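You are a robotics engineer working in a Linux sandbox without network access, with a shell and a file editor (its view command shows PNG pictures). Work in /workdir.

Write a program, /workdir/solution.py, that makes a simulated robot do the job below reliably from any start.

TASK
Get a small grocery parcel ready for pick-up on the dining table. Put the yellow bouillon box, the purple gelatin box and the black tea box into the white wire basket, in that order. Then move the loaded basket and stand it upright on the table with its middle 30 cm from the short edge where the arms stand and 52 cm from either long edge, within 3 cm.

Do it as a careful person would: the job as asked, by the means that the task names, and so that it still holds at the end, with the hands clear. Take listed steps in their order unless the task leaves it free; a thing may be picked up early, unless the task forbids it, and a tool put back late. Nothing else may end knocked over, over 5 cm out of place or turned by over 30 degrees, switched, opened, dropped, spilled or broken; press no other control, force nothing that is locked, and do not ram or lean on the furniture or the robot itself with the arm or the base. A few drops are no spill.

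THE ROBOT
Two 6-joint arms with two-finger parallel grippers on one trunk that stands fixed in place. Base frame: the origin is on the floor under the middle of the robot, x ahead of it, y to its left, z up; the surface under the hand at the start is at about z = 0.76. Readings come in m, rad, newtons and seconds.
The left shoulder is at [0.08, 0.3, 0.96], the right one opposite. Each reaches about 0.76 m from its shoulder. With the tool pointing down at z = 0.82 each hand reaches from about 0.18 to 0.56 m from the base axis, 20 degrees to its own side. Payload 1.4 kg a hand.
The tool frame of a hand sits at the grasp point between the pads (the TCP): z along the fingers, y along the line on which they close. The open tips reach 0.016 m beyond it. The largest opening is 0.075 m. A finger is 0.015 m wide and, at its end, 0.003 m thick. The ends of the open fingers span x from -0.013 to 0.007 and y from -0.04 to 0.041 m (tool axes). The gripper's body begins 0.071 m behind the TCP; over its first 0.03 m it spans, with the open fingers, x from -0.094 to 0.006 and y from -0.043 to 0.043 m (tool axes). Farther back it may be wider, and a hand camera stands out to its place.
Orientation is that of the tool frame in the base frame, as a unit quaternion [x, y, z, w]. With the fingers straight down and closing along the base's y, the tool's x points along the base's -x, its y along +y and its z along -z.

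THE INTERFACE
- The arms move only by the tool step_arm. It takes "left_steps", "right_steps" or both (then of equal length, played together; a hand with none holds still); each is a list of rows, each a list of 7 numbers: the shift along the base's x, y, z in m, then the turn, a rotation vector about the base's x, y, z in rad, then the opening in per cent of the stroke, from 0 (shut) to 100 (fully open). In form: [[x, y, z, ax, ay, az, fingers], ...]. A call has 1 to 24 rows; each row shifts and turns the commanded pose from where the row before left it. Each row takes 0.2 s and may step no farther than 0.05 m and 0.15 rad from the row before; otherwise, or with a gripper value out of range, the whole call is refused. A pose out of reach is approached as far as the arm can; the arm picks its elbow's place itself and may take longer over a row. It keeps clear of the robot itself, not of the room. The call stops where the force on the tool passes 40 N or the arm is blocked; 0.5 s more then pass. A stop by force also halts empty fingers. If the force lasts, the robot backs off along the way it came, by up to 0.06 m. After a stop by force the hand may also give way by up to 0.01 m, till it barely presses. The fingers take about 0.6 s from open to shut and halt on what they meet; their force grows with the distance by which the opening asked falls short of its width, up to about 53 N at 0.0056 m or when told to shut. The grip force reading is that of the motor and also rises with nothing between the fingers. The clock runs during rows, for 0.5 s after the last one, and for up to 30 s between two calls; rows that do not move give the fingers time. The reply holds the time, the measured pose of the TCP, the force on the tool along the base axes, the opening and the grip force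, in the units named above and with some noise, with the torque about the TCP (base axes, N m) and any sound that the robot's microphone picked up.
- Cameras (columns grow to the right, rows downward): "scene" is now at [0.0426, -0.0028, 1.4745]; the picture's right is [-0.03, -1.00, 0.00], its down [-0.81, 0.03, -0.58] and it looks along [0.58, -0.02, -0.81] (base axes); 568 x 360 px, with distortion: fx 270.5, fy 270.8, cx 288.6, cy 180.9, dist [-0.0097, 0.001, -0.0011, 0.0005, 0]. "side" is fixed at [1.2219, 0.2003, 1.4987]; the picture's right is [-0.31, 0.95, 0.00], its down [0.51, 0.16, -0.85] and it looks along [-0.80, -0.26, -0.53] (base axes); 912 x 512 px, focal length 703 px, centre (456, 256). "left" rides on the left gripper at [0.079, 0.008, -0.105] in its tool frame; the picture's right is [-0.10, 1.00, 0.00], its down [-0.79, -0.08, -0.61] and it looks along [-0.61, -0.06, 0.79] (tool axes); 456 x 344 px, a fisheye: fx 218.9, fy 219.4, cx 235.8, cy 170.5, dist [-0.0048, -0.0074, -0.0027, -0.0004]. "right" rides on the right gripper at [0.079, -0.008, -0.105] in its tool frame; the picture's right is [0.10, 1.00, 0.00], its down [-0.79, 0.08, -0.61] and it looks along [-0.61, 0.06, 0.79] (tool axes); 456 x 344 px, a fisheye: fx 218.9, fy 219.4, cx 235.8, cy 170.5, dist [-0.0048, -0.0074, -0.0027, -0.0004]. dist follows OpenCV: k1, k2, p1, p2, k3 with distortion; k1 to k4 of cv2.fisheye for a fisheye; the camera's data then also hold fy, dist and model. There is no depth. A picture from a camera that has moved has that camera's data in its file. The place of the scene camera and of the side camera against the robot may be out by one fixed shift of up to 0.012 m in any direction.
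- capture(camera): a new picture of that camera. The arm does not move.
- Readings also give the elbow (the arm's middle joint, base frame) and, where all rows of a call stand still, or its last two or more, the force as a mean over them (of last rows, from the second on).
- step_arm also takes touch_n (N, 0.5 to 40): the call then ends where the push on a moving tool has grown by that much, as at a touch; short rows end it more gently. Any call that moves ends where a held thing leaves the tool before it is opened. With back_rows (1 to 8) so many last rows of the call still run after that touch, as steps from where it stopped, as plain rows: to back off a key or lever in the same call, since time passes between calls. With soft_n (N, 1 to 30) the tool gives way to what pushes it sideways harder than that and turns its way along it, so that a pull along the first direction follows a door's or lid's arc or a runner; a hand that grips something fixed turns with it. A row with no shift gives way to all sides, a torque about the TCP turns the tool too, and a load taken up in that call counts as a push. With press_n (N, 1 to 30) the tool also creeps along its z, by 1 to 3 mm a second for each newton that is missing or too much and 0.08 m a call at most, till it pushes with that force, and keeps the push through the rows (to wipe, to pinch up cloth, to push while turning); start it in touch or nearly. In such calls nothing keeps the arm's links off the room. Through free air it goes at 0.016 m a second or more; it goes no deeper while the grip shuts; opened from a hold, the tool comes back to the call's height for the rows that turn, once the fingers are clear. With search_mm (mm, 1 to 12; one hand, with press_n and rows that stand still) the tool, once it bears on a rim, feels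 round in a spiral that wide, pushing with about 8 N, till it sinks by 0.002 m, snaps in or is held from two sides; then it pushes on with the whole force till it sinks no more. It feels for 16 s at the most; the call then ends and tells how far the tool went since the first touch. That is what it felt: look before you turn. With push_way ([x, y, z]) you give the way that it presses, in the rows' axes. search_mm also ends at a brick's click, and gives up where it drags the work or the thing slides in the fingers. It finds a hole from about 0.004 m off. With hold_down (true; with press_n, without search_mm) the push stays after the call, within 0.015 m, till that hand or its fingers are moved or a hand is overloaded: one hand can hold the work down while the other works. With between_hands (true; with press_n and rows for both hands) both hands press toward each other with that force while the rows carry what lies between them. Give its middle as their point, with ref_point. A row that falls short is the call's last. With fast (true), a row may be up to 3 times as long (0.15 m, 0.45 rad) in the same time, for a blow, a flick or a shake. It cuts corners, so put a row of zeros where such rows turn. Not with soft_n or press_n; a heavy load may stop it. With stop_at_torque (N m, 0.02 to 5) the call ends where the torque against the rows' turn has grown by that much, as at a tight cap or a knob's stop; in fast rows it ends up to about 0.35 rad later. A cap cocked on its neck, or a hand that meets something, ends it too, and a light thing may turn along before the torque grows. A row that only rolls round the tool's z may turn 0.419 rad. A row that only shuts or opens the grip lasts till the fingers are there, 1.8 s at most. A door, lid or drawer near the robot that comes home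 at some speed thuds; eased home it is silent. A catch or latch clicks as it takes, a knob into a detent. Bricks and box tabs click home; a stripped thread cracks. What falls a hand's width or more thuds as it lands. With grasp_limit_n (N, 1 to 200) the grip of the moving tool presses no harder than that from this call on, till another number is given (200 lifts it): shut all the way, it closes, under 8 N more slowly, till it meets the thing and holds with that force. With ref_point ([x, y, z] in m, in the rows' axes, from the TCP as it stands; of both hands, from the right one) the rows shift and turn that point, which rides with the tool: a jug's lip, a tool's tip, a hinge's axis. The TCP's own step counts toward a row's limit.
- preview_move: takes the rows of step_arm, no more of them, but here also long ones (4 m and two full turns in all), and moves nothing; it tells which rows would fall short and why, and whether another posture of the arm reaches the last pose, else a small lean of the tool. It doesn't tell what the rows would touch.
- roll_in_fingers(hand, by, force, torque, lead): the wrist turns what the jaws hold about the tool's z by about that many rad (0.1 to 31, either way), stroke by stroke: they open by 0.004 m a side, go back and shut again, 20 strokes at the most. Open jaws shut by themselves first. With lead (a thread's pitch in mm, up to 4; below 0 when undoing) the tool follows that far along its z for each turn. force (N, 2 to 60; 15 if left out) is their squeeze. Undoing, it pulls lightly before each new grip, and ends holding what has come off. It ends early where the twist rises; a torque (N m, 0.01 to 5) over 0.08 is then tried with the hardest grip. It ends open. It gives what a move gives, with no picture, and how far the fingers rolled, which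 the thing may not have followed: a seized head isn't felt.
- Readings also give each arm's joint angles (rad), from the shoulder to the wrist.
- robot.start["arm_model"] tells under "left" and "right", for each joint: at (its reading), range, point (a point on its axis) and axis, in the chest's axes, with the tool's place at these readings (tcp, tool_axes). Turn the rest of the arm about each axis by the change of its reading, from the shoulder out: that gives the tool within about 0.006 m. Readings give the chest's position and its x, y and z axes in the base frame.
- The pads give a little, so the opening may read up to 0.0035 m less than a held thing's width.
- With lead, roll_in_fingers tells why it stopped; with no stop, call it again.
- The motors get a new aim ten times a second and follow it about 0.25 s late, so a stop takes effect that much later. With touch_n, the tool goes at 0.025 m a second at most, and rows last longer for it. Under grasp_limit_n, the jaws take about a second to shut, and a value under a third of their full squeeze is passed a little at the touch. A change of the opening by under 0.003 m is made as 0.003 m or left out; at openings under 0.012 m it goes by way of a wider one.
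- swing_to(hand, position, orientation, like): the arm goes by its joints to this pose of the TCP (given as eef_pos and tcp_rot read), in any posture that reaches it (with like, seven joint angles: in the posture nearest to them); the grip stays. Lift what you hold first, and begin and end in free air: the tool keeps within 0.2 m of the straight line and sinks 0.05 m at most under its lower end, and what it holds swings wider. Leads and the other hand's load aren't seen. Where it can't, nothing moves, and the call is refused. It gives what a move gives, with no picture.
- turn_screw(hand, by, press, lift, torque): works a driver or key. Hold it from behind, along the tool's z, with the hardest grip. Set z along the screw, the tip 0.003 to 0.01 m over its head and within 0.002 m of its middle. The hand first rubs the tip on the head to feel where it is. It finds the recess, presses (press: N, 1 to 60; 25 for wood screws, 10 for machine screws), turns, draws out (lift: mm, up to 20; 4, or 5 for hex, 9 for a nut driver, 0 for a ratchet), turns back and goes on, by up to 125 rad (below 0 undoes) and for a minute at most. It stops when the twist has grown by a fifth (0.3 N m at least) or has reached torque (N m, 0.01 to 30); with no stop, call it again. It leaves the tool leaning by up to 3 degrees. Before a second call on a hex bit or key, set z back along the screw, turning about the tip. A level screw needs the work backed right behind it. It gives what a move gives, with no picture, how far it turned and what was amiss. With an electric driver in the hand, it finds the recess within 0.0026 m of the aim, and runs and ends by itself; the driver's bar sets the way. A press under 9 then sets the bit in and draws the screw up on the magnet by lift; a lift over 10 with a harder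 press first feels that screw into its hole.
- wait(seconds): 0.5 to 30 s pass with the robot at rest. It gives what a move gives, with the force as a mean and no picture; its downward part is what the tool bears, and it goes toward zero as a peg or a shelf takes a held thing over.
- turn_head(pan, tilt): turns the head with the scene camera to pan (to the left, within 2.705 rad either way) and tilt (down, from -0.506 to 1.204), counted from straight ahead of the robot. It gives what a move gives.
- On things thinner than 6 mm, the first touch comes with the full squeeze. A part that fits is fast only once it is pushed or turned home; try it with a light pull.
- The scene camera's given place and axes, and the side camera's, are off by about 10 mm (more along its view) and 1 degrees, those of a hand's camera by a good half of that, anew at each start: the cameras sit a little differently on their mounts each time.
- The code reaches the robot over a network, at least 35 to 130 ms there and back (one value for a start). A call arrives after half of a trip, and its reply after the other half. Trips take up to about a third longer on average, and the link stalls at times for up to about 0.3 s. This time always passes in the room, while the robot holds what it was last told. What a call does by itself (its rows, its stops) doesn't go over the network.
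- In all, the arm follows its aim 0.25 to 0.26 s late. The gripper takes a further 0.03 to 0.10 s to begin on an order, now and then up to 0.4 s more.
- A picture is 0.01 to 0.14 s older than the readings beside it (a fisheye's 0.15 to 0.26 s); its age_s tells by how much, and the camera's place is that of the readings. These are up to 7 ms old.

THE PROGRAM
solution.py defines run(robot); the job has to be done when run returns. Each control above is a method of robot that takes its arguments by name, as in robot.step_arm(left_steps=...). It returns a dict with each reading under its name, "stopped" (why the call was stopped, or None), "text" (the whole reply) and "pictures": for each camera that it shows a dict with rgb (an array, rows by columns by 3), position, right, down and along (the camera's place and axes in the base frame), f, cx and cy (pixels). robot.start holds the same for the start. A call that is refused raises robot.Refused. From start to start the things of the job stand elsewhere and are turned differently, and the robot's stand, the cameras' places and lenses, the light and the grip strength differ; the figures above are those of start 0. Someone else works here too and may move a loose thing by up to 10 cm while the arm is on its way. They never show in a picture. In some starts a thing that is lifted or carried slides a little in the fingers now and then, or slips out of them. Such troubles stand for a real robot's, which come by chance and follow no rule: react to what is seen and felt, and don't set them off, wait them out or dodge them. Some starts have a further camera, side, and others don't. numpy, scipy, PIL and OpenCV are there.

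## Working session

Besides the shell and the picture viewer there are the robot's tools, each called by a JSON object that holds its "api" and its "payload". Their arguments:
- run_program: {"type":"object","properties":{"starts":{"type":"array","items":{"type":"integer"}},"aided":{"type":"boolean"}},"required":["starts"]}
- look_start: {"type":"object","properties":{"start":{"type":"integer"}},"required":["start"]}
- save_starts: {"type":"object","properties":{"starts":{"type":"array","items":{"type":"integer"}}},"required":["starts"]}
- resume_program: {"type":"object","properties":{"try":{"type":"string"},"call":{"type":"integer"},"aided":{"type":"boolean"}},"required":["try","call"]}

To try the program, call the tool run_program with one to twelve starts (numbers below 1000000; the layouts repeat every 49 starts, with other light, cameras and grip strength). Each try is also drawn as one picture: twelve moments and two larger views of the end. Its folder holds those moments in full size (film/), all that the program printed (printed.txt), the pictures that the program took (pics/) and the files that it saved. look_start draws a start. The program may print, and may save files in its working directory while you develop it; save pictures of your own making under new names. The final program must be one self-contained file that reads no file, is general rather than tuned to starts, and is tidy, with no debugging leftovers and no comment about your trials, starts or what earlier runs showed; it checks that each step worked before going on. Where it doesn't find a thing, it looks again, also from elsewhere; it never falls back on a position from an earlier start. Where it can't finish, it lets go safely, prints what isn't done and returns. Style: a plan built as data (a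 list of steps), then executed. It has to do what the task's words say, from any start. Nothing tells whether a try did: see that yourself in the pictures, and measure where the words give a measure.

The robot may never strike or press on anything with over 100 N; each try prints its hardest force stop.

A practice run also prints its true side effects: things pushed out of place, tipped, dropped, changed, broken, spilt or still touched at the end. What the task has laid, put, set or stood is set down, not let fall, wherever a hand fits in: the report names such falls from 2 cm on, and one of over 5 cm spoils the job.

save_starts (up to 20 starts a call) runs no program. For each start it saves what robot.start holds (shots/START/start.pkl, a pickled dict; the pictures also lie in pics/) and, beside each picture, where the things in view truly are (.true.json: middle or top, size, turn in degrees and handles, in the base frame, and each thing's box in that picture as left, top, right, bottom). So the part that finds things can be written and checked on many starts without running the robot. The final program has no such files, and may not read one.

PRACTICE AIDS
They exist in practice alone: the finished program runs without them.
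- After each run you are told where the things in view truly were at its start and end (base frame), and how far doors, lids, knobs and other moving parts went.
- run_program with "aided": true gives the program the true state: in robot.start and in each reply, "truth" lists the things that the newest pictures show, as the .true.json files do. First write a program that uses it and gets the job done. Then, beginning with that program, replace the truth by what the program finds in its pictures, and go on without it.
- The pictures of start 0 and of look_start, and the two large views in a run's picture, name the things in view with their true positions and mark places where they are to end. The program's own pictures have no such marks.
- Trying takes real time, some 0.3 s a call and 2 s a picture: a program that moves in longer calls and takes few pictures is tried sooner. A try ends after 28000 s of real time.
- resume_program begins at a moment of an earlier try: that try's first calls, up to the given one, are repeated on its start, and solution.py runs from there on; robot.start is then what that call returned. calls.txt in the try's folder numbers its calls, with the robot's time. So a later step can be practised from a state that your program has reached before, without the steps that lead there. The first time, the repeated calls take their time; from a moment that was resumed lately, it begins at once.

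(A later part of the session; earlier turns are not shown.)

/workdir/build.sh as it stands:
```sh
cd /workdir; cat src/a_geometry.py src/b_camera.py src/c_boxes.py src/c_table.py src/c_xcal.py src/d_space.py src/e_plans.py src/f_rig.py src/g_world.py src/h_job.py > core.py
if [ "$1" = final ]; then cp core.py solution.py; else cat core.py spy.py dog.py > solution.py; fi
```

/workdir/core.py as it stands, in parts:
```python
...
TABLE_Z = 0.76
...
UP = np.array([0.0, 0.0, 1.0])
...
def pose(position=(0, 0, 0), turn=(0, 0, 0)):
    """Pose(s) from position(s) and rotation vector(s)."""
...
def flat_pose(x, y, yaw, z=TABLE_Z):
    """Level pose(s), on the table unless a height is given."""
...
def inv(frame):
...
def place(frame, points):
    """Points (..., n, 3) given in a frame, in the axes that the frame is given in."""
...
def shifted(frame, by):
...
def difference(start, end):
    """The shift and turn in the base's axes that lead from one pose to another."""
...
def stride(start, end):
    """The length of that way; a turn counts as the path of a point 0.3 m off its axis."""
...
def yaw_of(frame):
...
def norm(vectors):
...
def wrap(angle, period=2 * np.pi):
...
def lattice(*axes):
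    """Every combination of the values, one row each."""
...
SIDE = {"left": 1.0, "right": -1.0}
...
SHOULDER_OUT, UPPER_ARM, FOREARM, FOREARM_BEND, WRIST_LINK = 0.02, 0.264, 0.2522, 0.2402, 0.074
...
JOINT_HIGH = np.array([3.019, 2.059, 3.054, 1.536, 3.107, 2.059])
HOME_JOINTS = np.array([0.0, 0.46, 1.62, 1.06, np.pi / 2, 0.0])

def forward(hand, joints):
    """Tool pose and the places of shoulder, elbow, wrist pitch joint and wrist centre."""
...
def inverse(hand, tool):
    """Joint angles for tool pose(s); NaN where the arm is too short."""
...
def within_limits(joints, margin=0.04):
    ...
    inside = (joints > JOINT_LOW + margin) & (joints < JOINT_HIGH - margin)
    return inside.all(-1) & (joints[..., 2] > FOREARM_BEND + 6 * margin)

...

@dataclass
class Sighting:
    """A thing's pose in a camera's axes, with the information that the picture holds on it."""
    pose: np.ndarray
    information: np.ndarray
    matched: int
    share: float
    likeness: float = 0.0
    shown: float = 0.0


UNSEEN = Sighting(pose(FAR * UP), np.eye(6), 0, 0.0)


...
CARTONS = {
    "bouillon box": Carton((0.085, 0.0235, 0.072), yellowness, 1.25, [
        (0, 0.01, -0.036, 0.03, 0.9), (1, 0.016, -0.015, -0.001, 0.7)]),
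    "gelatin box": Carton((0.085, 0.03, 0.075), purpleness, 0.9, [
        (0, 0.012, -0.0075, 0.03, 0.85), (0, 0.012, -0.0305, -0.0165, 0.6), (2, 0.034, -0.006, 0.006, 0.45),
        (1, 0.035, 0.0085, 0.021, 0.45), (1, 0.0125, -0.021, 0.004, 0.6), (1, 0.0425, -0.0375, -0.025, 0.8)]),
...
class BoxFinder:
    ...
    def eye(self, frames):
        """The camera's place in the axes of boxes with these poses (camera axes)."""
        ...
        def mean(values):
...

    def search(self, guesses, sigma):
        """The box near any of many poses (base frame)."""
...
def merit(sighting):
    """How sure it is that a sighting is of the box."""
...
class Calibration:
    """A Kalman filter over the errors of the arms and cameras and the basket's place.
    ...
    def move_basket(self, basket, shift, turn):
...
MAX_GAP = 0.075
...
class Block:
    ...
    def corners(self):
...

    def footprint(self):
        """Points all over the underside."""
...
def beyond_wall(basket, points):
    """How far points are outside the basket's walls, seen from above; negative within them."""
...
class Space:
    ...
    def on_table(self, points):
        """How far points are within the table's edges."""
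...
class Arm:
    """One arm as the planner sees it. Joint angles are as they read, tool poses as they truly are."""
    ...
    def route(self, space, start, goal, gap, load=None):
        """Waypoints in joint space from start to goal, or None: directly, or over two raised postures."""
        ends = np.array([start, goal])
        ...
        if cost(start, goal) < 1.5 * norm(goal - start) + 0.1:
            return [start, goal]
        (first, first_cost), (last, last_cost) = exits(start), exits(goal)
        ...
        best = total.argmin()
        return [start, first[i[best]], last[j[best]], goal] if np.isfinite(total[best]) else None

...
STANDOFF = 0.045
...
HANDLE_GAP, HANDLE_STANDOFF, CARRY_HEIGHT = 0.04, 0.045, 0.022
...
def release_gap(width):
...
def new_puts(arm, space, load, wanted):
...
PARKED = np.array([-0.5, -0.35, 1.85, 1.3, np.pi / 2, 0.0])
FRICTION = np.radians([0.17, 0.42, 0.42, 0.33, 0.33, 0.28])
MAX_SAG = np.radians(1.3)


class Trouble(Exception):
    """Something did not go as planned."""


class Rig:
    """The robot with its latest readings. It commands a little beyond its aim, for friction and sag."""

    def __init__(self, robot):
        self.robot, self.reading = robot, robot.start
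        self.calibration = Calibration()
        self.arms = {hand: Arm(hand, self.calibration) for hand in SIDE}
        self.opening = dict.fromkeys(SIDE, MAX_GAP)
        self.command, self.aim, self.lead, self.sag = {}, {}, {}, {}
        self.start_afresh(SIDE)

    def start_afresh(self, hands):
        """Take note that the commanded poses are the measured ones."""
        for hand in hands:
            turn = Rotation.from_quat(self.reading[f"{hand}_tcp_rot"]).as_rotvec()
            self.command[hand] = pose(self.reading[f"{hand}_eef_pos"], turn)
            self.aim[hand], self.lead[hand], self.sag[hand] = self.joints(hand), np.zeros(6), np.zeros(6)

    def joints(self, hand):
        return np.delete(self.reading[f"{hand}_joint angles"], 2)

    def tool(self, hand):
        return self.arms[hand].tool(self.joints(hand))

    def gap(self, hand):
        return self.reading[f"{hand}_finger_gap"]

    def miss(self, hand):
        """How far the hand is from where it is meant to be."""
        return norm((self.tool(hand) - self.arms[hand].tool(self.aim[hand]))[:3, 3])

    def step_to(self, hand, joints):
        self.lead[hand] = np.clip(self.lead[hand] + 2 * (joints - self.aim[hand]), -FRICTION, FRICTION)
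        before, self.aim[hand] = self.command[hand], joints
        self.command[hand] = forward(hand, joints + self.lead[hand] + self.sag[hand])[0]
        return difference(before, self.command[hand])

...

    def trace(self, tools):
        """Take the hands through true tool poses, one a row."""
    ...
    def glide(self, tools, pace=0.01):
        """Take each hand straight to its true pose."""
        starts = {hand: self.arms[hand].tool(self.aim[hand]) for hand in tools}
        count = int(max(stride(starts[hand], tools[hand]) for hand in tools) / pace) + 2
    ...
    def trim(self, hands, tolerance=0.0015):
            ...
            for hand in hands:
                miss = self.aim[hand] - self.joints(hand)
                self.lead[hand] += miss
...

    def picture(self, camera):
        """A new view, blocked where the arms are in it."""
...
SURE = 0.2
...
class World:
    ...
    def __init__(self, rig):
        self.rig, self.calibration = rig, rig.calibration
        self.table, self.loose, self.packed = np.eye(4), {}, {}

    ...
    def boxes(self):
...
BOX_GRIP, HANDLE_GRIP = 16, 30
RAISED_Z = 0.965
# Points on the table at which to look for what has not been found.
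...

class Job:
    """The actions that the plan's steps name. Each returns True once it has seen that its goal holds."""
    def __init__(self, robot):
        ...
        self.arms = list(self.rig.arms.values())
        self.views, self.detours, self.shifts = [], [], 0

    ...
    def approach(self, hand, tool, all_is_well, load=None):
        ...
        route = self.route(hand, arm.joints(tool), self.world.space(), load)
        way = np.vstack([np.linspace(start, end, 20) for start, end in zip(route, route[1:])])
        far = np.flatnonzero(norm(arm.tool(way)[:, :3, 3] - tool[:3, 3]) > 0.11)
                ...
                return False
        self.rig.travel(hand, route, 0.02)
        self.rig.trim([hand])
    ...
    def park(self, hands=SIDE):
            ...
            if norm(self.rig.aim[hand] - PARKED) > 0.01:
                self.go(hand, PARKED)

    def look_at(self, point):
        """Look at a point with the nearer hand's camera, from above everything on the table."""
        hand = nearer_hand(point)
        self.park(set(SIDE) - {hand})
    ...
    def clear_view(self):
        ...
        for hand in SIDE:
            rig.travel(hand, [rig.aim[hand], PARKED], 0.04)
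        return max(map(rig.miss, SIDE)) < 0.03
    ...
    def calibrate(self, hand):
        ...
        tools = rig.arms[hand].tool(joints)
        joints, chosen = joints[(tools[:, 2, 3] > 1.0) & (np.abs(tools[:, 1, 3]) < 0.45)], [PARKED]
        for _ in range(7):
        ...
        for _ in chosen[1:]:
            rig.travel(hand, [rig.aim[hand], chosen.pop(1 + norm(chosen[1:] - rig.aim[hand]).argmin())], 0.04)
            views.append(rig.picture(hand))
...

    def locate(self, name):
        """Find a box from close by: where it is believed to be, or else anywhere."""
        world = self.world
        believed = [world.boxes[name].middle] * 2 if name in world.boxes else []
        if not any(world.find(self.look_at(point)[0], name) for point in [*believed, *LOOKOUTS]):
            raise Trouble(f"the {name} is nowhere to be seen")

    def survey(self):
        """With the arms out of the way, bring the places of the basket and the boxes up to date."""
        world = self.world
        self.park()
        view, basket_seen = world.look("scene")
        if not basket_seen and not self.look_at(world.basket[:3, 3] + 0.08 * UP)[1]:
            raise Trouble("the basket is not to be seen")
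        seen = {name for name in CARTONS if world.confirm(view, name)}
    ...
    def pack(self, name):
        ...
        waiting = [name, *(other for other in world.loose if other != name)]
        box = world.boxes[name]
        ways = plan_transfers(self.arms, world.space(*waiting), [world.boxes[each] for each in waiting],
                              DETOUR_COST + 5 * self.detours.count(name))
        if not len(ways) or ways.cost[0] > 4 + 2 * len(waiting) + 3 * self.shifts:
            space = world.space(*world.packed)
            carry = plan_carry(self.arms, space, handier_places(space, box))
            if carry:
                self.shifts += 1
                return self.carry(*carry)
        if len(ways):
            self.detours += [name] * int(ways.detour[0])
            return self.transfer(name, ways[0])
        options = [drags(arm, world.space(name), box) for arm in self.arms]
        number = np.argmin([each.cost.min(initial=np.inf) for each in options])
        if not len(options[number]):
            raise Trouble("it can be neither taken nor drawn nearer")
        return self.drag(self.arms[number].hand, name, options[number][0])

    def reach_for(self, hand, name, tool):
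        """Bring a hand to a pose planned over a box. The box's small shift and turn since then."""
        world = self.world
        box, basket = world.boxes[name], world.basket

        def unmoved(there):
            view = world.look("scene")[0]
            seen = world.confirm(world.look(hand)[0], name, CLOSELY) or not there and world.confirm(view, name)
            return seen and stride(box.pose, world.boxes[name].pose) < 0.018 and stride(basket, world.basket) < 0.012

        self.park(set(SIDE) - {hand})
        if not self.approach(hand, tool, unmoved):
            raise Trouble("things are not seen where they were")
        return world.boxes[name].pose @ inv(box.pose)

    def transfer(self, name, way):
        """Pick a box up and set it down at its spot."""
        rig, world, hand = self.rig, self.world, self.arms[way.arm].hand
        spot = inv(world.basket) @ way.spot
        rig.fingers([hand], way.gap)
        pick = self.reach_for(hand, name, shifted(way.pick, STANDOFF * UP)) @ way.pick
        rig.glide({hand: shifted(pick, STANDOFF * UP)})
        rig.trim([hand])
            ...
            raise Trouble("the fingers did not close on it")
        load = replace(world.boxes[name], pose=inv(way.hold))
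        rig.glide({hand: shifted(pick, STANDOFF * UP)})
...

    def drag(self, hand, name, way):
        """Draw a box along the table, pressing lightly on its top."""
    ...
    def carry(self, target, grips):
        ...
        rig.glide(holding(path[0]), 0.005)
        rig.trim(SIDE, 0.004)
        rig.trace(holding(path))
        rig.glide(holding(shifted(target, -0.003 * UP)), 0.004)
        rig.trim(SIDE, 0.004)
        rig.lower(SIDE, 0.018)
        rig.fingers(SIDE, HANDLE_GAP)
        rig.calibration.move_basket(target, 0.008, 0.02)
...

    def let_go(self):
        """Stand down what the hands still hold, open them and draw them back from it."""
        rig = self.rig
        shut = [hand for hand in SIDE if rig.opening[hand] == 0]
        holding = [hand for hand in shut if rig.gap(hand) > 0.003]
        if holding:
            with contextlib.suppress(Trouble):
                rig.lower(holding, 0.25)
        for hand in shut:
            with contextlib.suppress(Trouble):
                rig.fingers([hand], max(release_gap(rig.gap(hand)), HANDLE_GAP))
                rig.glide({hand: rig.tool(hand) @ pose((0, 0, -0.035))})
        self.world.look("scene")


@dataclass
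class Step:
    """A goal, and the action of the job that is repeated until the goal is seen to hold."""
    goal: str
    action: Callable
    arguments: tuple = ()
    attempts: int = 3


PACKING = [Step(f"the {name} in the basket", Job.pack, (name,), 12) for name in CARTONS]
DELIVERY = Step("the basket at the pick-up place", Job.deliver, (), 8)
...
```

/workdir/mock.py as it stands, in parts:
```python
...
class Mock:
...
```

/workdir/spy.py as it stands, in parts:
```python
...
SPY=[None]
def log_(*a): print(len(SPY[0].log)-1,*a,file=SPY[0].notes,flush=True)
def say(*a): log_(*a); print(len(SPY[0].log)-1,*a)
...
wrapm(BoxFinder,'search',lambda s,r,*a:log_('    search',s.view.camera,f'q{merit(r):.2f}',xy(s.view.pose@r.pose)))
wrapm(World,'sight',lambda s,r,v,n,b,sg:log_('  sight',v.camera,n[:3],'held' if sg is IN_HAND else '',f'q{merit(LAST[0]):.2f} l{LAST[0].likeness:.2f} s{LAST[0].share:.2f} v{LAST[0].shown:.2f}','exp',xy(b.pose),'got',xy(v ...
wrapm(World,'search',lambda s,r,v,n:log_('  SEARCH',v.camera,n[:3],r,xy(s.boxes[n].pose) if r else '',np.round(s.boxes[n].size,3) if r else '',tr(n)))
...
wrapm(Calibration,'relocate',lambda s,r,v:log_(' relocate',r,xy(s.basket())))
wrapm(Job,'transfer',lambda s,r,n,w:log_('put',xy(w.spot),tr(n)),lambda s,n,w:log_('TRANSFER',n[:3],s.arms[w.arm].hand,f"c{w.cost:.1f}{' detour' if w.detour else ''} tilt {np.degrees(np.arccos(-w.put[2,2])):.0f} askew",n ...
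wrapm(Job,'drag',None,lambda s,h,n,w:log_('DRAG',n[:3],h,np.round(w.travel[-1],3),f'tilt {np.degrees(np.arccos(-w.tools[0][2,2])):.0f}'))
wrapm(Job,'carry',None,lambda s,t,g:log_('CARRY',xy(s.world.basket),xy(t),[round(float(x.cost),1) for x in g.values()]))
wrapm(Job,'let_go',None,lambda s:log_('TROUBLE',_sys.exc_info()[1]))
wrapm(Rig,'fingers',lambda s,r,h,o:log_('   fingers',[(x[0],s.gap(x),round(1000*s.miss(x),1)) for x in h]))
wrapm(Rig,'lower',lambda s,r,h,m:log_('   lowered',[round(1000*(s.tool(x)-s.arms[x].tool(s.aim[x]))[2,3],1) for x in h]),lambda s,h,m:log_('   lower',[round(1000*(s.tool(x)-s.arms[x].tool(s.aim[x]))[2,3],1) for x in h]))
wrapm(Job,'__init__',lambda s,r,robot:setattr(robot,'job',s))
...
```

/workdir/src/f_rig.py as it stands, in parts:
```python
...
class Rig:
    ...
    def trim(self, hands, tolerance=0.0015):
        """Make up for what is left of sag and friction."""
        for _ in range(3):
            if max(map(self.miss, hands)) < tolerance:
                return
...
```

View /workdir/v/m.png

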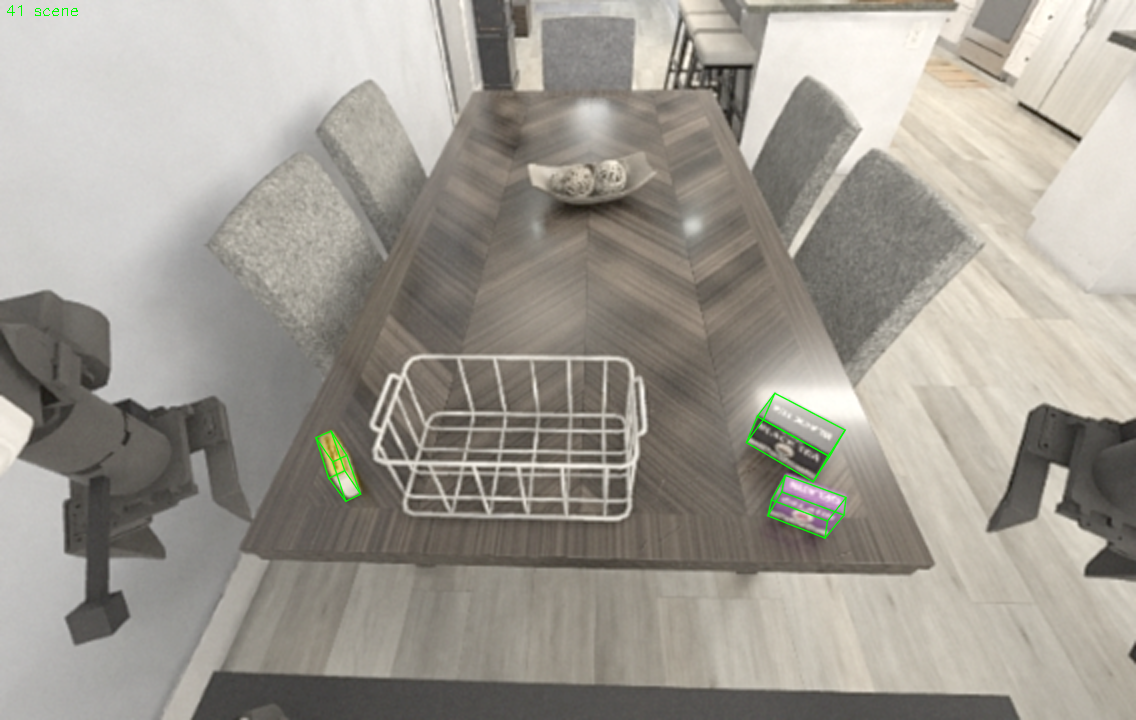

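```bash
cd /workdir; cp -r src /tmp/src_012; python3 - <<'E'
import re
def sub(f,a,b,n=1):
    s=open(f).read(); assert s.count(a)>=1,(f,a); open(f,'w').write(s.replace(a,b) if n==0 else s.replace(a,b,n))
sub('src/a_geometry.py',"(joints[..., 2] > FOREARM_BEND + 6 * margin)","(joints[..., 2] > STRAIGHTEST_ELBOW + 3 * margin)")
sub('src/a_geometry.py',"HOME_JOINTS =","STRAIGHTEST_ELBOW = 0.5\nHOME_JOINTS =")
sub('src/d_space.py','''    def footprint(self):''','''    def offset(self, frame):
        """How far its corners would have to go, at the most, for it to have another pose."""
        return norm(replace(self, pose=frame).corners() - self.corners()).max()

    def footprint(self):''')
s=open('src/f_rig.py').read()
a=s.index('class Trouble'); b=s.index('    def trace(')
s=s[:a]+'''class Trouble(Exception):
    """Something did not go as planned."""


def longest_step(hand, postures):
    """The longest step between these postures, in m; a joint's turn counts as a path 0.25 m off its axis."""
    tools = forward(hand, postures)[0]
    return max(*map(stride, tools, tools[1:]), 0.25 * np.abs(np.diff(postures, axis=0)).max())


def eased(postures, span):
    """The postures after the first as a running mean, so that the arm starts and stops without swaying."""
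    padded = np.pad(postures, ((span - 1, span), (0, 0)), "edge")[1:]
    return np.lib.stride_tricks.sliding_window_view(padded, span, 0).mean(-1)


class Rig:
    """The robot with its latest readings. It commands a little beyond its aim, for friction and sag."""

    def __init__(self, robot):
        self.robot, self.reading = robot, robot.start
        self.calibration = Calibration()
        self.arms = {hand: Arm(hand, self.calibration) for hand in SIDE}
        self.opening, self.halted = dict.fromkeys(SIDE, MAX_GAP), set()
        self.command, self.aim, self.sent, self.lead, self.sag = {}, {}, {}, {}, {}
        self.start_afresh(SIDE)

    def start_afresh(self, hands):
        """Take note that the commanded poses are the measured ones."""
        for hand in hands:
            turn = Rotation.from_quat(self.reading[f"{hand}_tcp_rot"]).as_rotvec()
            self.command[hand] = pose(self.reading[f"{hand}_eef_pos"], turn)
            self.aim[hand] = self.sent[hand] = self.joints(hand)
            self.lead[hand] = self.sag[hand] = np.zeros(6)

    def regain_command(self, hand):
        """A stop leaves the commanded pose only roughly known; an absolute move in free air makes it exact."""
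        self.halted.discard(hand)
        self.start_afresh([hand])
        self.reading = self.robot.swing_to(hand=hand, position=list(self.reading[f"{hand}_eef_pos"]),
                                           orientation=list(self.reading[f"{hand}_tcp_rot"]))

    def joints(self, hand):
        return np.delete(self.reading[f"{hand}_joint angles"], 2)

    def tool(self, hand):
        return self.arms[hand].tool(self.joints(hand))

    def aimed_tool(self, hand):
        return self.arms[hand].tool(self.aim[hand])

    def gap(self, hand):
        return self.reading[f"{hand}_finger_gap"]

    def miss(self, hand):
        """How far the hand is from where it is meant to be."""
        return norm((self.tool(hand) - self.aimed_tool(hand))[:3, 3])

    def row(self, hand, joints):
        self.lead[hand] = np.clip(self.lead[hand] + 1.5 * (joints - self.sent[hand]), -FRICTION, FRICTION)
        before, self.sent[hand] = self.command[hand], joints
        self.command[hand] = forward(hand, joints + self.lead[hand])[0]
        return [*difference(before, self.command[hand]).tolist(), float(100 * self.opening[hand] / MAX_GAP)]

    def follow(self, paths, **options):
        """Take the hands through postures, one a row, and raise Trouble if the robot stops short."""
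        tracks = {hand: np.vstack([self.sent[hand], path + self.sag[hand]]) for hand, path in paths.items()}
        span = min(int(max(longest_step(*item) for item in tracks.items()) / GENTLE) + 1, 8)
        count = len(next(iter(paths.values())))
        for part in np.array_split(np.arange(count), (count - 1) // (MAX_ROWS - span) + 1):
            rows = {f"{hand}_steps": [self.row(hand, joints) for joints in eased(track[part[0]:part[-1] + 2], span)]
                    for hand, track in tracks.items()}
            self.reading = self.robot.step_arm(**rows, **options)
            if self.reading["stopped"]:
                self.halted.update(paths)
                self.start_afresh(paths)
                raise Trouble(self.reading["stopped"])
        self.aim.update({hand: path[-1] for hand, path in paths.items()})

    def travel(self, hand, waypoints, pace=0.03):
        """Go straight in joint space to one waypoint after another, at no more than this many m a row."""
        self.sag[hand] = np.zeros(6)
        for end in waypoints:
            count = 10 * longest_step(hand, np.linspace(self.aim[hand], end, 11)) / pace
            self.follow({hand: np.linspace(self.aim[hand], end, int(count) + 2)[1:]})

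'''+s[b:]
s=s.replace("MAX_SAG = np.radians(1.3)\n","MAX_SAG = np.radians(1.3)\nMAX_ROWS, GENTLE = 24, 0.008\n")
s=s.replace("starts = {hand: self.arms[hand].tool(self.aim[hand]) for hand in tools}","starts = {hand: self.aimed_tool(hand) for hand in tools}")
a=s.index('                miss = self.aim[hand] - self.joints(hand)'); b=s.index('    def picture(')
s=s[:a]+'''                sag = self.sag[hand] + 0.8 * (self.aim[hand] - self.joints(hand))
                self.sag[hand] = np.clip(sag, -MAX_SAG, MAX_SAG)
            self.follow({hand: self.aim[hand][None] for hand in hands})

    def fingers(self, hands, opening, **options):
        self.opening.update(dict.fromkeys(hands, opening))
        self.follow({hand: self.aim[hand][None] for hand in hands}, **options)

    def lower(self, hands, most):
        """Go on down in small steps until what the hands hold bears, so that they no longer follow."""
        def lags():
            return np.array([(self.tool(hand) - self.aimed_tool(hand))[2, 3] for hand in hands])

        free = lags()
        for _ in range(int(most / 0.007)):
            self.glide({hand: shifted(self.aimed_tool(hand), -0.007 * UP) for hand in hands}, 0.004)
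            if (lags() - free).min() > 0.005:
                return
        raise Trouble("nothing bears what is being set down")

'''+s[b:]
open('src/f_rig.py','w').write(s)
sub('src/d_space.py',"return [start, goal]","return [goal]")
sub('src/d_space.py',"return [start, first[i[best]]","return [first[i[best]]")
sub('src/d_space.py','"""Waypoints in joint space from start to goal, or None: directly, or over two raised postures."""','"""Waypoints in joint space up to the goal, or None: directly, or over two raised postures."""')

# world
s=open('src/g_world.py').read()
s=s.replace("self.table, self.loose, self.packed = np.eye(4), {}, {}","self.table, self.loose, self.packed, self.handled = np.eye(4), {}, {}, set()")
a=s.index('    def search(')
s=s[:a]+'''    def resting_places(self, name, stance, yaws):
        """Where a box might rest: on the table, or in the basket once it has been in a hand."""
        places = lattice(np.arange(0.2, 1.0, 0.011), np.arange(-0.7, 0.7, 0.011), [TABLE_Z])
        half_width = (np.abs(stance[:3, :3]) @ CARTONS[name].size)[:2].min() / 2
        beyond = beyond_wall(self.basket, places)
        free = (np.abs(beyond) if name in self.handled else beyond) > half_width - 0.01
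        places = places[free & (self.space().on_table(places) > -0.01)]
        return resting_box(name, stance, self.basket, places[:, :1], places[:, 1:2], yaws).pose.reshape(-1, 4, 4)

    def search(self, view, name):
        """Look for a box anywhere, resting in any way, and note where it seems to be."""
        finder, found = self.finder(view, name), []
        for number, stance in enumerate(STANCES):
            yaws = np.radians(np.arange(0, 180 if number < 2 else 360, 15))
            turned = np.abs(stance[:3, :3].T)
            sighting = finder.search(self.resting_places(name, stance, yaws) @ stance,
                                     np.r_[turned @ ROUGHLY[:3], turned @ ROUGHLY[3:]])
            found.append((merit(sighting) * (0.85 if number else 1), number, view.pose @ sighting.pose @ inv(stance)))
            if found[0][0] > 1.6 * SURE:
                break
        sureness, number, frame = max(found)
        if sureness > (1.5 if name in self.boxes else 0.8) * SURE:
            self.rest(name, STANCES[number], frame)
'''
open('src/g_world.py','w').write(s)

s=open('src/h_job.py').read()
def rep(a,b):
    global s
    assert s.count(a)==1,a
    s=s.replace(a,b)
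def cut(a,b,new):
    global s
    i=s.index(a); j=s.index(b,i) if b else len(s); s=s[:i]+new+s[j:]
rep('''class Job:''','''@dataclass
class Load:
    """A box in a hand (tool frame), the error of its pose as the hand's camera makes it out, and its ways."""
    hand: str
    name: str
    box: Box
    bias: np.ndarray
    origin: np.ndarray
    spot: np.ndarray
    tries: int = 0


class Job:''')
rep("self.views, self.detours, self.shifts = [], [], 0","self.views, self.detours, self.shifts, self.load = [], [], 0, None")
cut("        way = np.vstack([np.linspace(start, end, 20)","        self.rig.travel(hand, route, 0.02)",'''        way = np.vstack([np.linspace(start, end, 20) for start, end in zip([self.rig.aim[hand], *route], route)])
        far = np.flatnonzero(norm(arm.tool(way)[:, :3, 3] - tool[:3, 3]) > 0.11)
        if len(far):
            leg = far[-1] // 20
            self.rig.travel(hand, [*route[:leg], way[far[-1]]])
            route = route[leg:]
            if not all_is_well(False):
                return False
''')
rep('''                self.go(hand, PARKED)
''','''                self.go(hand, PARKED)
            if hand in self.rig.halted:
                self.rig.regain_command(hand)
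                self.rig.travel(hand, [PARKED])
''')
s=s.replace("[rig.aim[hand], PARKED]","[PARKED]").replace("[rig.aim[hand], chosen.pop(","[chosen.pop(")
cut("    def locate(","    def survey(",'''    def locate(self, name):
        """See a box from close by where it is believed to be, or else search for it and see it there."""
        world, lookouts = self.world, list(LOOKOUTS)
        for _ in range(len(LOOKOUTS) + 5):
            if name not in world.boxes and not lookouts:
                break
            view = self.look_at(world.boxes[name].middle if name in world.boxes else lookouts.pop(0))[0]
            if world.confirm(view, name):
                return
            world.forget(name)
            world.search(view, name)
        raise Trouble(f"the {name} is nowhere to be seen")

''')
rep('''        world = self.world
        self.survey()
        if name in world.packed:''','''        world = self.world
        if self.load:
            return self.set_down(self.new_way())
        self.survey()
        if name in world.packed:''')
rep("stride(box.pose, world.boxes[name].pose) < 0.018","box.offset(world.boxes[name].pose) < 0.015")
cut("        load = replace(world.boxes[name], pose=inv(way.hold))","    def drag(",'''        box = world.boxes[name]
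        self.load = Load(hand, name, replace(box, pose=inv(way.hold)), np.eye(4), box.pose, spot)
        world.forget(name)
        world.handled.add(name)
        self.load.bias = way.hold @ self.seen_in_hand()
        rig.glide({hand: shifted(pick, STANDOFF * UP)})
        return self.sits_still() and self.set_down(way)

    def seen_in_hand(self):
        """The held box's pose in the tool's frame, as the hand's camera shows it or else as it was."""
        load, tool = self.load, self.rig.tool(self.load.hand)
        view = self.world.look(load.hand)[0]
        found = self.world.sight(view, load.name, replace(load.box, pose=tool @ load.box.pose), IN_HAND)
        return load.box.pose if found is None else inv(tool) @ found @ inv(load.bias)

    def sits_still(self):
        """Whether the held box is still where it was in the fingers."""
        load = self.load
        if not self.holds_box():
            raise Trouble("it has slipped out of the fingers")
        found = self.seen_in_hand()
        slid = load.box.offset(found) > 0.008
        if slid:
            load.box = replace(load.box, pose=found)
        return not slid

    def holds_box(self):
        return self.load is not None and self.rig.gap(self.load.hand) > self.load.box.size[1] - 0.008

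    def new_way(self):
        """A way to set the held box down near its spot or, when that keeps failing, where it came from."""
        load = self.load
        load.tries += 1
        wanted = self.world.basket @ load.spot if load.tries < 6 else load.origin
        ways = new_puts(self.rig.arms[load.hand], self.world.space(), load.box, wanted)
        if not len(ways):
            raise Trouble("there is no place to set it down")
        return ways[0]

    def set_down(self, way):
        """Set the held box down, unless it slides or the basket moves on the way."""
        rig, world, load = self.rig, self.world, self.load
        basket, hand = world.basket, load.hand

        def as_planned(_):
            world.look("scene")
            return self.sits_still() and stride(basket, world.basket) < 0.007

        if not self.approach(hand, shifted(way.put, STANDOFF * UP), as_planned, load.box):
            return False
        rig.glide({hand: shifted(way.put, TOUCH_DOWN * UP)})
        rig.lower([hand], 0.05)
        rig.fingers([hand], release_gap(way.width))
        self.load = None
        world.rest(load.name, load.box.stance, way.spot)
        rig.glide({hand: shifted(way.put, STANDOFF * UP)})
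        world.confirm(world.look(hand)[0], load.name, CLOSELY)
        return False

''')
rep("RAISED_Z = 0.965","RAISED_Z, TOUCH_DOWN = 0.965, 0.008")
rep('''        world = self.world
        self.survey()
        if norm((world.basket - world.table)[:2, 3]) < 0.014:''','''        world = self.world
        if not all(self.pack(name) for name in CARTONS if name not in world.packed):
            return False
        self.survey()
        if world.loose:
            return False
        if norm((world.basket - world.table)[:2, 3]) < 0.014:''')
rep('''        rig.glide(holding(shifted(target, -0.003 * UP)), 0.004)
        rig.trim(SIDE, 0.004)
        rig.lower(SIDE, 0.018)
''','''        rig.trim(SIDE, 0.004)
        rig.glide(holding(shifted(target, TOUCH_DOWN / 2 * UP)), 0.004)
        rig.lower(SIDE, 0.05)
''')
cut("    def let_go(","@dataclass\nclass Step",'''    def let_go(self):
        """Stand down what the hands still hold, open them and draw them back from it."""
        rig, self.load = self.rig, None
        shut = [hand for hand in SIDE if rig.opening[hand] == 0]
        holding = [hand for hand in shut if rig.gap(hand) > 0.003]
        if holding:
            with contextlib.suppress(Trouble):
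                rig.lower(holding, 0.3)
        for hand in shut:
            rig.fingers([hand], max(release_gap(rig.gap(hand)), HANDLE_GAP))
        for hand in shut:
            rig.glide({hand: rig.tool(hand) @ pose((0, 0, -0.035))})
        return True

    def recover(self):
        """After a trouble, let go of all but a box that is still well held, and see where the basket is."""
        with contextlib.suppress(Trouble):
            if not self.holds_box():
                self.let_go()
        self.world.look("scene")


''')
cut("PACKING =",None,'''HANDS_CLEAR = Step("the hands clear", Job.withdraw)
PLAN = [
    Step("the arms out of the way", Job.clear_view),
    Step("the basket found", Job.find_basket),
    *(Step(f"the {hand} arm calibrated", Job.calibrate, (hand,)) for hand in SIDE),
    Step("the table's edges found", Job.find_table),
    *(Step(f"the {name} in the basket", Job.pack, (name,), 20) for name in CARTONS),
    Step("the loaded basket at the pick-up place", Job.deliver, (), 10),
    HANDS_CLEAR,
]
GIVING_UP = [Step("nothing held", Job.let_go), HANDS_CLEAR]


def perform(job, step):
    """Work at a step until its goal holds; False if the attempts run out first."""
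    for _ in range(step.attempts):
        try:
            if step.action(job, *step.arguments):
                return True
        except (Trouble, job.rig.robot.Refused) as trouble:
            print(f"{step.goal}: {trouble}")
            job.recover()
    return False


def run(robot):
    job, steps = Job(robot), list(PLAN)
    try:
        while steps and perform(job, steps[0]):
            steps.pop(0)
    finally:
        if steps:
            for step in GIVING_UP:
                perform(job, step)
            print("Not done:", "; ".join(step.goal for step in steps[:-1] or steps))
    if not steps:
        print("Done: the three boxes are in the basket, and it stands at the pick-up place.")
''')
open('src/h_job.py','w').write(s)
E
sed -i "s/^wrapm(World,'search'.*/wrapm(World,'search',lambda s,r,v,n:log_('  SEARCH',v.camera,n[:3],xy(s.boxes[n].pose) if n in s.boxes else 'none',np.round(s.boxes[n].size,3) if n in s.boxes else '',tr(n)))/; s/wrapm(Job,'let_go'/wrapm(Job,'recover'/; s/f'd{1000\*stride(b.pose,r):.0f}'/f'd{1000*b.offset(r):.0f}'/; s/round(1000\*s.miss(x),1)/round(1000*float(s.miss(x)),1)/; s/round(1000\*(s.tool(x)-s.arms\[x\].tool(s.aim\[x\]))\[2,3\],1)/round(1000*float((s.tool(x)-s.aimed_tool(x))[2,3]),1)/g" spy.py
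python3 - <<'E'
s=open('/workdir/spy.py').read()
s=s.replace("lambda s,r,n,w:log_('put',xy(w.spot),tr(n)),","None,")
s=s.replace("wrapm(Job,'drag'","wrapm(Job,'set_down',lambda s,r,w:s.load or log_('PUT',xy(w.spot)))\nwrapm(Job,'sits_still',lambda s,r:r or log_('SLID'))\nwrapm(Job,'drag'")
s=s.replace("def log_(*a): print(len(SPY[0].log)-1,*a","def log_(*a): print(len(SPY[0].log)-1,*a")
open('/workdir/spy.py','w').write(s)
E
sh build.sh; cat mock.py; python3 - <<'E'
import sys; sys.path.insert(0,'/workdir')
from core import *
print(eased(np.arange(4.)[:,None]*np.ones(2),3)[:,0], eased(np.arange(2.)[:,None]*np.ones(2),1)[:,0])
E
```

```text
import sys,signal,importlib.util
from common import *; from kin import *
class Mock:
    class Refused(Exception): pass
    def __init__(s,n):
        s.start,T=load(n); s.start['truth']=list(T.values()); s.n=0; s.pics=0; s.held={}; s.start['text']=''
        s.p={h:np.array(s.start[h+'_eef_pos']) for h in SIDE}; s.R={h:Rot.from_quat(s.start[h+'_tcp_rot']) for h in SIDE}; s.g={h:.075 for h in SIDE}
    def rep(s):
        r=dict(s.start); r['pictures']={}; s.n+=1; assert s.n<3000
        for h in SIDE: r[h+"_eef_pos"]=list(s.p[h]); r[h+'_tcp_rot']=list(s.R[h].as_quat()); r[h+'_finger_gap']=s.g[h]; r[h+'_joint angles']=list(np.insert(ik(h,s.p[h],s.R[h].as_matrix())[0],2,0))
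        return r
    def tool(s,h): T=np.eye(4); T[:3,:3]=s.R[h].as_matrix(); T[:3,3]=s.p[h]; return T
    def step_arm(s,**k):
        for h in SIDE:
            rows=k.get(h+'_steps') or []; assert len(rows)<=24; json.dumps(rows)
            for r in rows:
                assert np.linalg.norm(r[:3])<=.05 and np.linalg.norm(r[3:6])<=.15 and 0<=r[6]<=100
                s.p[h]=s.p[h]+r[:3]; s.R[h]=Rot.from_rotvec(r[3:6])*s.R[h]; T=s.tool(h)
                if r[6]>0: s.g[h]=r[6]*.00075; s.held.pop(h,None)
                elif h not in s.held:
                    s.g[h]=0
                    for t in s.start['truth']:
                        if 'centre' not in t: continue
                        c=np.array(t['centre']); d=np.linalg.norm(c-s.p[h]); B=np.eye(4); B[:3,3]=c; B[:3,:3]=Rot.from_euler('z',t['yaw'],degrees=True).as_matrix()
                        if 'box' in t['name'] and d<.06: s.g[h]=t['size'][1]; s.held[h]=t,np.linalg.inv(T)@B
                        if t['name']=='freezer basket' and s.p[h][2]>.9 and s.p[h][2]<.95 and d<.23: s.g[h]=.006; s.held[h]=t,np.linalg.inv(T)@B
                if h in s.held: t,G=s.held[h]; B=T@G; t['centre']=B[:3,3].round(3).tolist(); t['yaw']=np.degrees(np.arctan2(B[1,0],B[0,0]))
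                q,sl,mg=ik(h,s.p[h],s.R[h].as_matrix())
                if sl<0 or mg<0: print('  mock: out of reach',h,s.p[h],sl,mg)
        return s.rep()
    def wait(s,seconds): return s.rep()
    def capture(s,camera): s.pics+=1; return dict(text='',stopped=None,truth=s.start['truth'],pictures={camera:s.start['pictures'][camera]})
signal.alarm(120)
sp=importlib.util.spec_from_file_location('sol','/workdir/solution.py'); m=importlib.util.module_from_spec(sp); sp.loader.exec_module(m)
os.makedirs('/tmp/mock',exist_ok=True); os.chdir('/tmp/mock')
if os.environ.get('BLIND'): m.Calibration.track=lambda *a:True
for n in sys.argv[1:]:
    r=Mock(int(n)); m.run(r); print('MOCK OK',n,'calls',r.n,'pics',r.pics)
[0.33333333 1.         2.         2.66666667 3.         3.        ] [1. 1.]
```

```bash
cd /workdir; python3 - <<'E'
s=open('src/h_job.py').read()
a='''        rig, self.load = self.rig, None
        shut ='''
assert a in s
s=s.replace(a,'''        rig, load, self.load = self.rig, self.load, None
        if load:
            self.world.rest(load.name, load.box.stance, rig.tool(load.hand) @ load.box.pose)
        shut =''')
open('src/h_job.py','w').write(s)
s=open('mock.py').read()
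s=s.replace("signal.alarm(120)","signal.alarm(500)").replace("if os.environ.get('BLIND'): m.Calibration.track=lambda *a:True\n",'''def TT(n): return [t for t in r.start['truth'] if t['name']==m.TRUE.get(n,n)][0]
def TP(n): t=TT(n); return m.flat_pose(*t['centre'][:2],np.radians(t['yaw']),t['centre'][2])
def trk(c,v): c.move_basket(TP('freezer basket'),0,0); return True
m.Calibration.track=m.Calibration.relocate=trk; m.Calibration.learn_fingers=lambda *a:True
def near(T,P): return T if abs(m.wrap(m.yaw_of(T)-m.yaw_of(P)))<1.6 else T@m.flat_pose(0,0,np.pi,0)
m.World.sight=lambda w,v,n,b,sg: b.pose if sg is m.IN_HAND else near(TP(n),b.pose)
m.World.search=lambda w,v,n: w.rest(n,m.STANCES[0],TP(n))
def ft(v,b): t=TT('dining table'); p=t.get('top') or t['centre']; return m.flat_pose(p[0],p[1],np.radians(t['yaw']+90))@m.pose((-.72,0,0))
m.find_table=ft
m.Rig.lower=lambda g,H,most: g.glide({h:m.shifted(g.aimed_tool(h),-.006*m.UP) for h in H})
''').replace("print('MOCK OK',n,'calls',r.n,'pics',r.pics)","print('MOCK OK',n,'calls',r.n,'pics',r.pics); os.system('grep -h \"TRANSFER\\\\|CARRY\\\\|DRAG\\\\|TROUB\" notes.txt')")
s=s.replace("os.makedirs('/tmp/mock',exist_ok=True); os.chdir('/tmp/mock')","D='/tmp/mock'+sys.argv[1]; os.makedirs(D,exist_ok=True); os.chdir(D)")
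open('mock.py','w').write(s)
E
sh build.sh; (timeout 500 python3 mock.py 7 0 2>&1 | grep -v 'mock: out' | tail -30 > /tmp/a.txt & timeout 500 python3 mock.py 41 12 2>&1 | grep -v 'mock: out' | tail -30 >/tmp/b.txt; wait); cat /tmp/a.txt /tmp/b.txt
```

```text
  File "/workdir/mock.py", line 36, in TT
    def TT(n): return [t for t in r.start['truth'] if t['name']==m.TRUE.get(n,n)][0]
                      ~~~~~~~~~~~~~~~~~~~~~~~~~~~~~~~~~~~~~~~~~~~~~~~~~~~~~~~~~~~^^^
IndexError: list index out of range
Not done: the table's edges found; the bouillon box in the basket; the gelatin box in the basket; the tea box in the basket; the loaded basket at the pick-up place
41 table (0.000,0.000,0.000,0) basket (0.482,-0.047,0.760,0) packed [] cpu 1
Traceback (most recent call last):
  File "/workdir/mock.py", line 47, in <module>
    r=Mock(int(n)); m.run(r); print('MOCK OK',n,'calls',r.n,'pics',r.pics); os.system('grep -h "TRANSFER\\|CARRY\\|DRAG\\|TROUB" notes.txt')
                    ~~~~~^^^
  File "/workdir/solution.py", line 2031, in run
    return _run(robot)
  File "/workdir/solution.py", line 2013, in run
    try: _plain(spy)
         ~~~~~~^^^^^
  File "/workdir/solution.py", line 1954, in run
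    while steps and perform(job, steps[0]):
                    ~~~~~~~^^^^^^^^^^^^^^^
  File "/workdir/solution.py", line 1943, in perform
    if step.action(job, *step.arguments):
       ~~~~~~~~~~~^^^^^^^^^^^^^^^^^^^^^^
  File "/workdir/solution.py", line 1667, in find_table
    table = find_table([self.world.look("scene")[0], *self.views], self.world.basket)
  File "/workdir/mock.py", line 43, in ft
    def ft(v,b): t=TT('dining table'); p=t.get('top') or t['centre']; return m.flat_pose(p[0],p[1],np.radians(t['yaw']+90))@m.pose((-.72,0,0))
                   ~~^^^^^^^^^^^^^^^^
  File "/workdir/mock.py", line 36, in TT
    def TT(n): return [t for t in r.start['truth'] if t['name']==m.TRUE.get(n,n)][0]
                      ~~~~~~~~~~~~~~~~~~~~~~~~~~~~~~~~~~~~~~~~~~~~~~~~~~~~~~~~~~~^^^
IndexError: list index out of range
  File "/workdir/mock.py", line 36, in TT
    def TT(n): return [t for t in r.start['truth'] if t['name']==m.TRUE.get(n,n)][0]
                      ~~~~~~~~~~~~~~~~~~~~~~~~~~~~~~~~~~~~~~~~~~~~~~~~~~~~~~~~~~~^^^
IndexError: list index out of range
Not done: the table's edges found; the bouillon box in the basket; the gelatin box in the basket; the tea box in the basket; the loaded basket at the pick-up place
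43 table (0.000,0.000,0.000,0) basket (0.579,-0.201,0.760,0) packed [] cpu 1
Traceback (most recent call last):
  File "/workdir/mock.py", line 47, in <module>
    r=Mock(int(n)); m.run(r); print('MOCK OK',n,'calls',r.n,'pics',r.pics); os.system('grep -h "TRANSFER\\|CARRY\\|DRAG\\|TROUB" notes.txt')
                    ~~~~~^^^
  File "/workdir/solution.py", line 2031, in run
    return _run(robot)
  File "/workdir/solution.py", line 2013, in run
    try: _plain(spy)
         ~~~~~~^^^^^
  File "/workdir/solution.py", line 1954, in run
    while steps and perform(job, steps[0]):
                    ~~~~~~~^^^^^^^^^^^^^^^
  File "/workdir/solution.py", line 1943, in perform
    if step.action(job, *step.arguments):
       ~~~~~~~~~~~^^^^^^^^^^^^^^^^^^^^^^
  File "/workdir/solution.py", line 1667, in find_table
    table = find_table([self.world.look("scene")[0], *self.views], self.world.basket)
  File "/workdir/mock.py", line 43, in ft
    def ft(v,b): t=TT('dining table'); p=t.get('top') or t['centre']; return m.flat_pose(p[0],p[1],np.radians(t['yaw']+90))@m.pose((-.72,0,0))
                   ~~^^^^^^^^^^^^^^^^
  File "/workdir/mock.py", line 36, in TT
    def TT(n): return [t for t in r.start['truth'] if t['name']==m.TRUE.get(n,n)][0]
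                      ~~~~~~~~~~~~~~~~~~~~~~~~~~~~~~~~~~~~~~~~~~~~~~~~~~~~~~~~~~~^^^
IndexError: list index out of range
```

```bash
cd /workdir; sed -i "s/^def ft(v,b):.*/def ft(v,b): return m.flat_pose(.58,-.184,-np.pi\/4) if int(n)%49==12 else m.flat_pose(.62,-.02,0)/" mock.py; (timeout 500 python3 mock.py 7 0 2>&1 | grep -v 'mock: out' | tail -22 > /tmp/a.txt & timeout 500 python3 mock.py 41 12 2>&1 | grep -v 'mock: out' | tail -22 >/tmp/b.txt; wait); cut -c1-200 /tmp/a.txt /tmp/b.txt
```

```text
232 TRANSFER bou left c17.7 tilt 62 askew [-0. -0. -0.] (0.661,-0.071,0.802,121)
277 TROUBLE it can be neither taken nor drawn nearer
282 TROUBLE it can be neither taken nor drawn nearer
287 TRANSFER gel left c8.3 detour tilt 61 askew [-36.   0.  -6.] (0.418,-0.066,0.797,150)
309 TROUBLE there is no free way for the left arm
310 TROUBLE there is no free way for the left arm
311 TROUBLE there is no free way for the left arm
312 TROUBLE there is no free way for the left arm
313 TROUBLE there is no free way for the left arm
Not done: the loaded basket at the pick-up place
603 table (0.620,-0.020,0.760,0) basket (0.618,-0.025,0.760,11) packed ['gel', 'bou'] cpu 18
MOCK OK 7 calls 423 pics 180
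the loaded basket at the pick-up place: it can be neither taken nor drawn nearer
the loaded basket at the pick-up place: it can be neither taken nor drawn nearer
the loaded basket at the pick-up place: there is no free way for the left arm
the loaded basket at the pick-up place: there is no free way for the left arm
the loaded basket at the pick-up place: there is no free way for the left arm
the loaded basket at the pick-up place: there is no free way for the left arm
the loaded basket at the pick-up place: there is no free way for the left arm
Not done: the loaded basket at the pick-up place
318 table (0.620,-0.020,0.760,0) basket (0.622,-0.018,0.760,-0) packed ['bou', 'gel'] cpu 34
MOCK OK 0 calls 210 pics 108
the bouillon box in the basket: the fingers did not get down beside it
the bouillon box in the basket: the fingers did not get down beside it
the bouillon box in the basket: the fingers did not get down beside it
the bouillon box in the basket: the fingers did not get down beside it
the bouillon box in the basket: the fingers did not get down beside it
the bouillon box in the basket: the fingers did not get down beside it
the bouillon box in the basket: the fingers did not get down beside it
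the bouillon box in the basket: the fingers did not get down beside it
the bouillon box in the basket: the fingers did not get down beside it
the bouillon box in the basket: the fingers did not get down beside it
the bouillon box in the basket: the fingers did not get down beside it
the bouillon box in the basket: the fingers did not get down beside it
the bouillon box in the basket: the fingers did not get down beside it
the bouillon box in the basket: the fingers did not get down beside it
the bouillon box in the basket: the fingers did not get down beside it
the bouillon box in the basket: the fingers did not get down beside it
the bouillon box in the basket: the fingers did not get down beside it
the bouillon box in the basket: the fingers did not get down beside it
the bouillon box in the basket: the fingers did not get down beside it
Not done: the bouillon box in the basket; the gelatin box in the basket; the tea box in the basket; the loaded basket at the pick-up place
580 table (0.580,-0.184,0.760,-45) basket (0.555,0.101,0.760,-45) packed [] cpu 65
MOCK OK 12 calls 417 pics 163
```

```bash
cd /workdir; grep -v ' look\|sight' /tmp/mock41/notes.txt | head -14 | cut -c1-200; python3 - <<'E'
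import pickle,numpy as np
from core import *
log,_=pickle.load(open('/tmp/mock41/log.pkl','rb'))
import re
i=int([l for l in open('/tmp/mock41/notes.txt') if 'TROUBLE' in l][0].split()[0])
for j in range(i-6,i+1):
    n,k,r=log[j]
    if n=='step_arm':
        h=list(k)[0][:-6]; T=pose(r[h+'_eef_pos'],Rotation.from_quat(r[h+'_tcp_rot']).as_rotvec()); print(j,h,np.round(r[h+'_joint angles'],2),inverse(h,T).round(2))
E
```

```text
53 TRANSFER bou left c6.2 tilt 60 askew [-4. -0.  6.] (0.640,0.126,0.802,10)
54    fingers [('l', 0.05318146579837686, 2.7)]
73 TROUBLE the fingers did not get down beside it
80 TRANSFER bou left c7.6 tilt 60 askew [0. 0. 0.] (0.506,0.004,0.802,-106)
81    fingers [('l', 0.05003208353627107, 2.9)]
100 TROUBLE the fingers did not get down beside it
107 TRANSFER bou left c8.4 tilt 58 askew [ 0. -0.  0.] (0.579,0.185,0.802,62)
108    fingers [('l', 0.049518457310563896, 2.7)]
127 TROUBLE the fingers did not get down beside it
134 TRANSFER bou left c6.6 tilt 58 askew [ 0. -0.  0.] (0.665,0.147,0.802,17)
135    fingers [('l', 0.05254374935536057, 3.8)]
152 TROUBLE the fingers did not get down beside it
159 TRANSFER bou left c7.6 tilt 58 askew [ 0. -0.  0.] (0.604,0.210,0.802,46)
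160    fingers [('l', 0.04618971206728119, 3.9)]
67 left [-0.08  1.19  0.    0.8   0.17  1.19 -0.37] [-0.08  1.19  0.8   0.17  1.19 -0.37]
68 left [-0.09  1.17  0.    0.79  0.16  1.21 -0.36] [-0.09  1.17  0.79  0.16  1.21 -0.36]
69 left [-0.08  1.19  0.    0.8   0.17  1.19 -0.37] [-0.08  1.19  0.8   0.17  1.19 -0.37]
70 left [-0.08  1.25  0.    0.85  0.05  1.19 -0.37] [-0.08  1.25  0.85  0.05  1.19 -0.37]
71 left [-0.09  1.24  0.    0.84  0.06  1.21 -0.36] [-0.09  1.24  0.84  0.06  1.21 -0.36]
72 left [-0.08  1.25  0.    0.85  0.05  1.19 -0.37] [-0.08  1.25  0.85  0.05  1.19 -0.37]
73 left [-0.09  1.24  0.    0.84  0.06  1.21 -0.36] [-0.09  1.24  0.84  0.06  1.21 -0.36]
```

```bash
cd /workdir; python3 - <<'E'
s=open('src/f_rig.py').read()
s=s.replace('''        for _ in range(3):
            if max(map(self.miss''','''        for gain in (0.75, 0.6, 0.4):
            if max(map(self.miss''').replace("self.sag[hand] + 0.8 * (self.aim","self.sag[hand] + gain * (self.aim")
open('src/f_rig.py','w').write(s)
E
sh build.sh; timeout 500 python3 mock.py 12 2>&1 | grep -v 'mock: out' | tail -8 | cut -c1-150
```

```text
184 CARRY (0.555,0.101,0.760,-45) (0.580,-0.184,0.760,-30) [2.8, 0.1]
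225 TRANSFER bou left c1.2 detour tilt 19 askew [12.  0. -4.] (0.296,-0.175,0.796,-59)
265 TRANSFER bou right c5.9 tilt 7 askew [0. 0. 0.] (0.498,-0.270,0.802,15)
305 TRANSFER gel right c4.5 tilt 53 askew [ 0. -0. -0.] (0.657,-0.100,0.803,-126)
348 TRANSFER tea right c2.0 tilt 60 askew [ 0. -0.  0.] (0.562,-0.161,0.803,84)
Done: the three boxes are in the basket, and it stands at the pick-up place.
392 table (0.580,-0.184,0.760,-45) basket (0.577,-0.184,0.760,-30) packed ['bou', 'gel', 'tea'] cpu 15
MOCK OK 12 calls 263 pics 129
```

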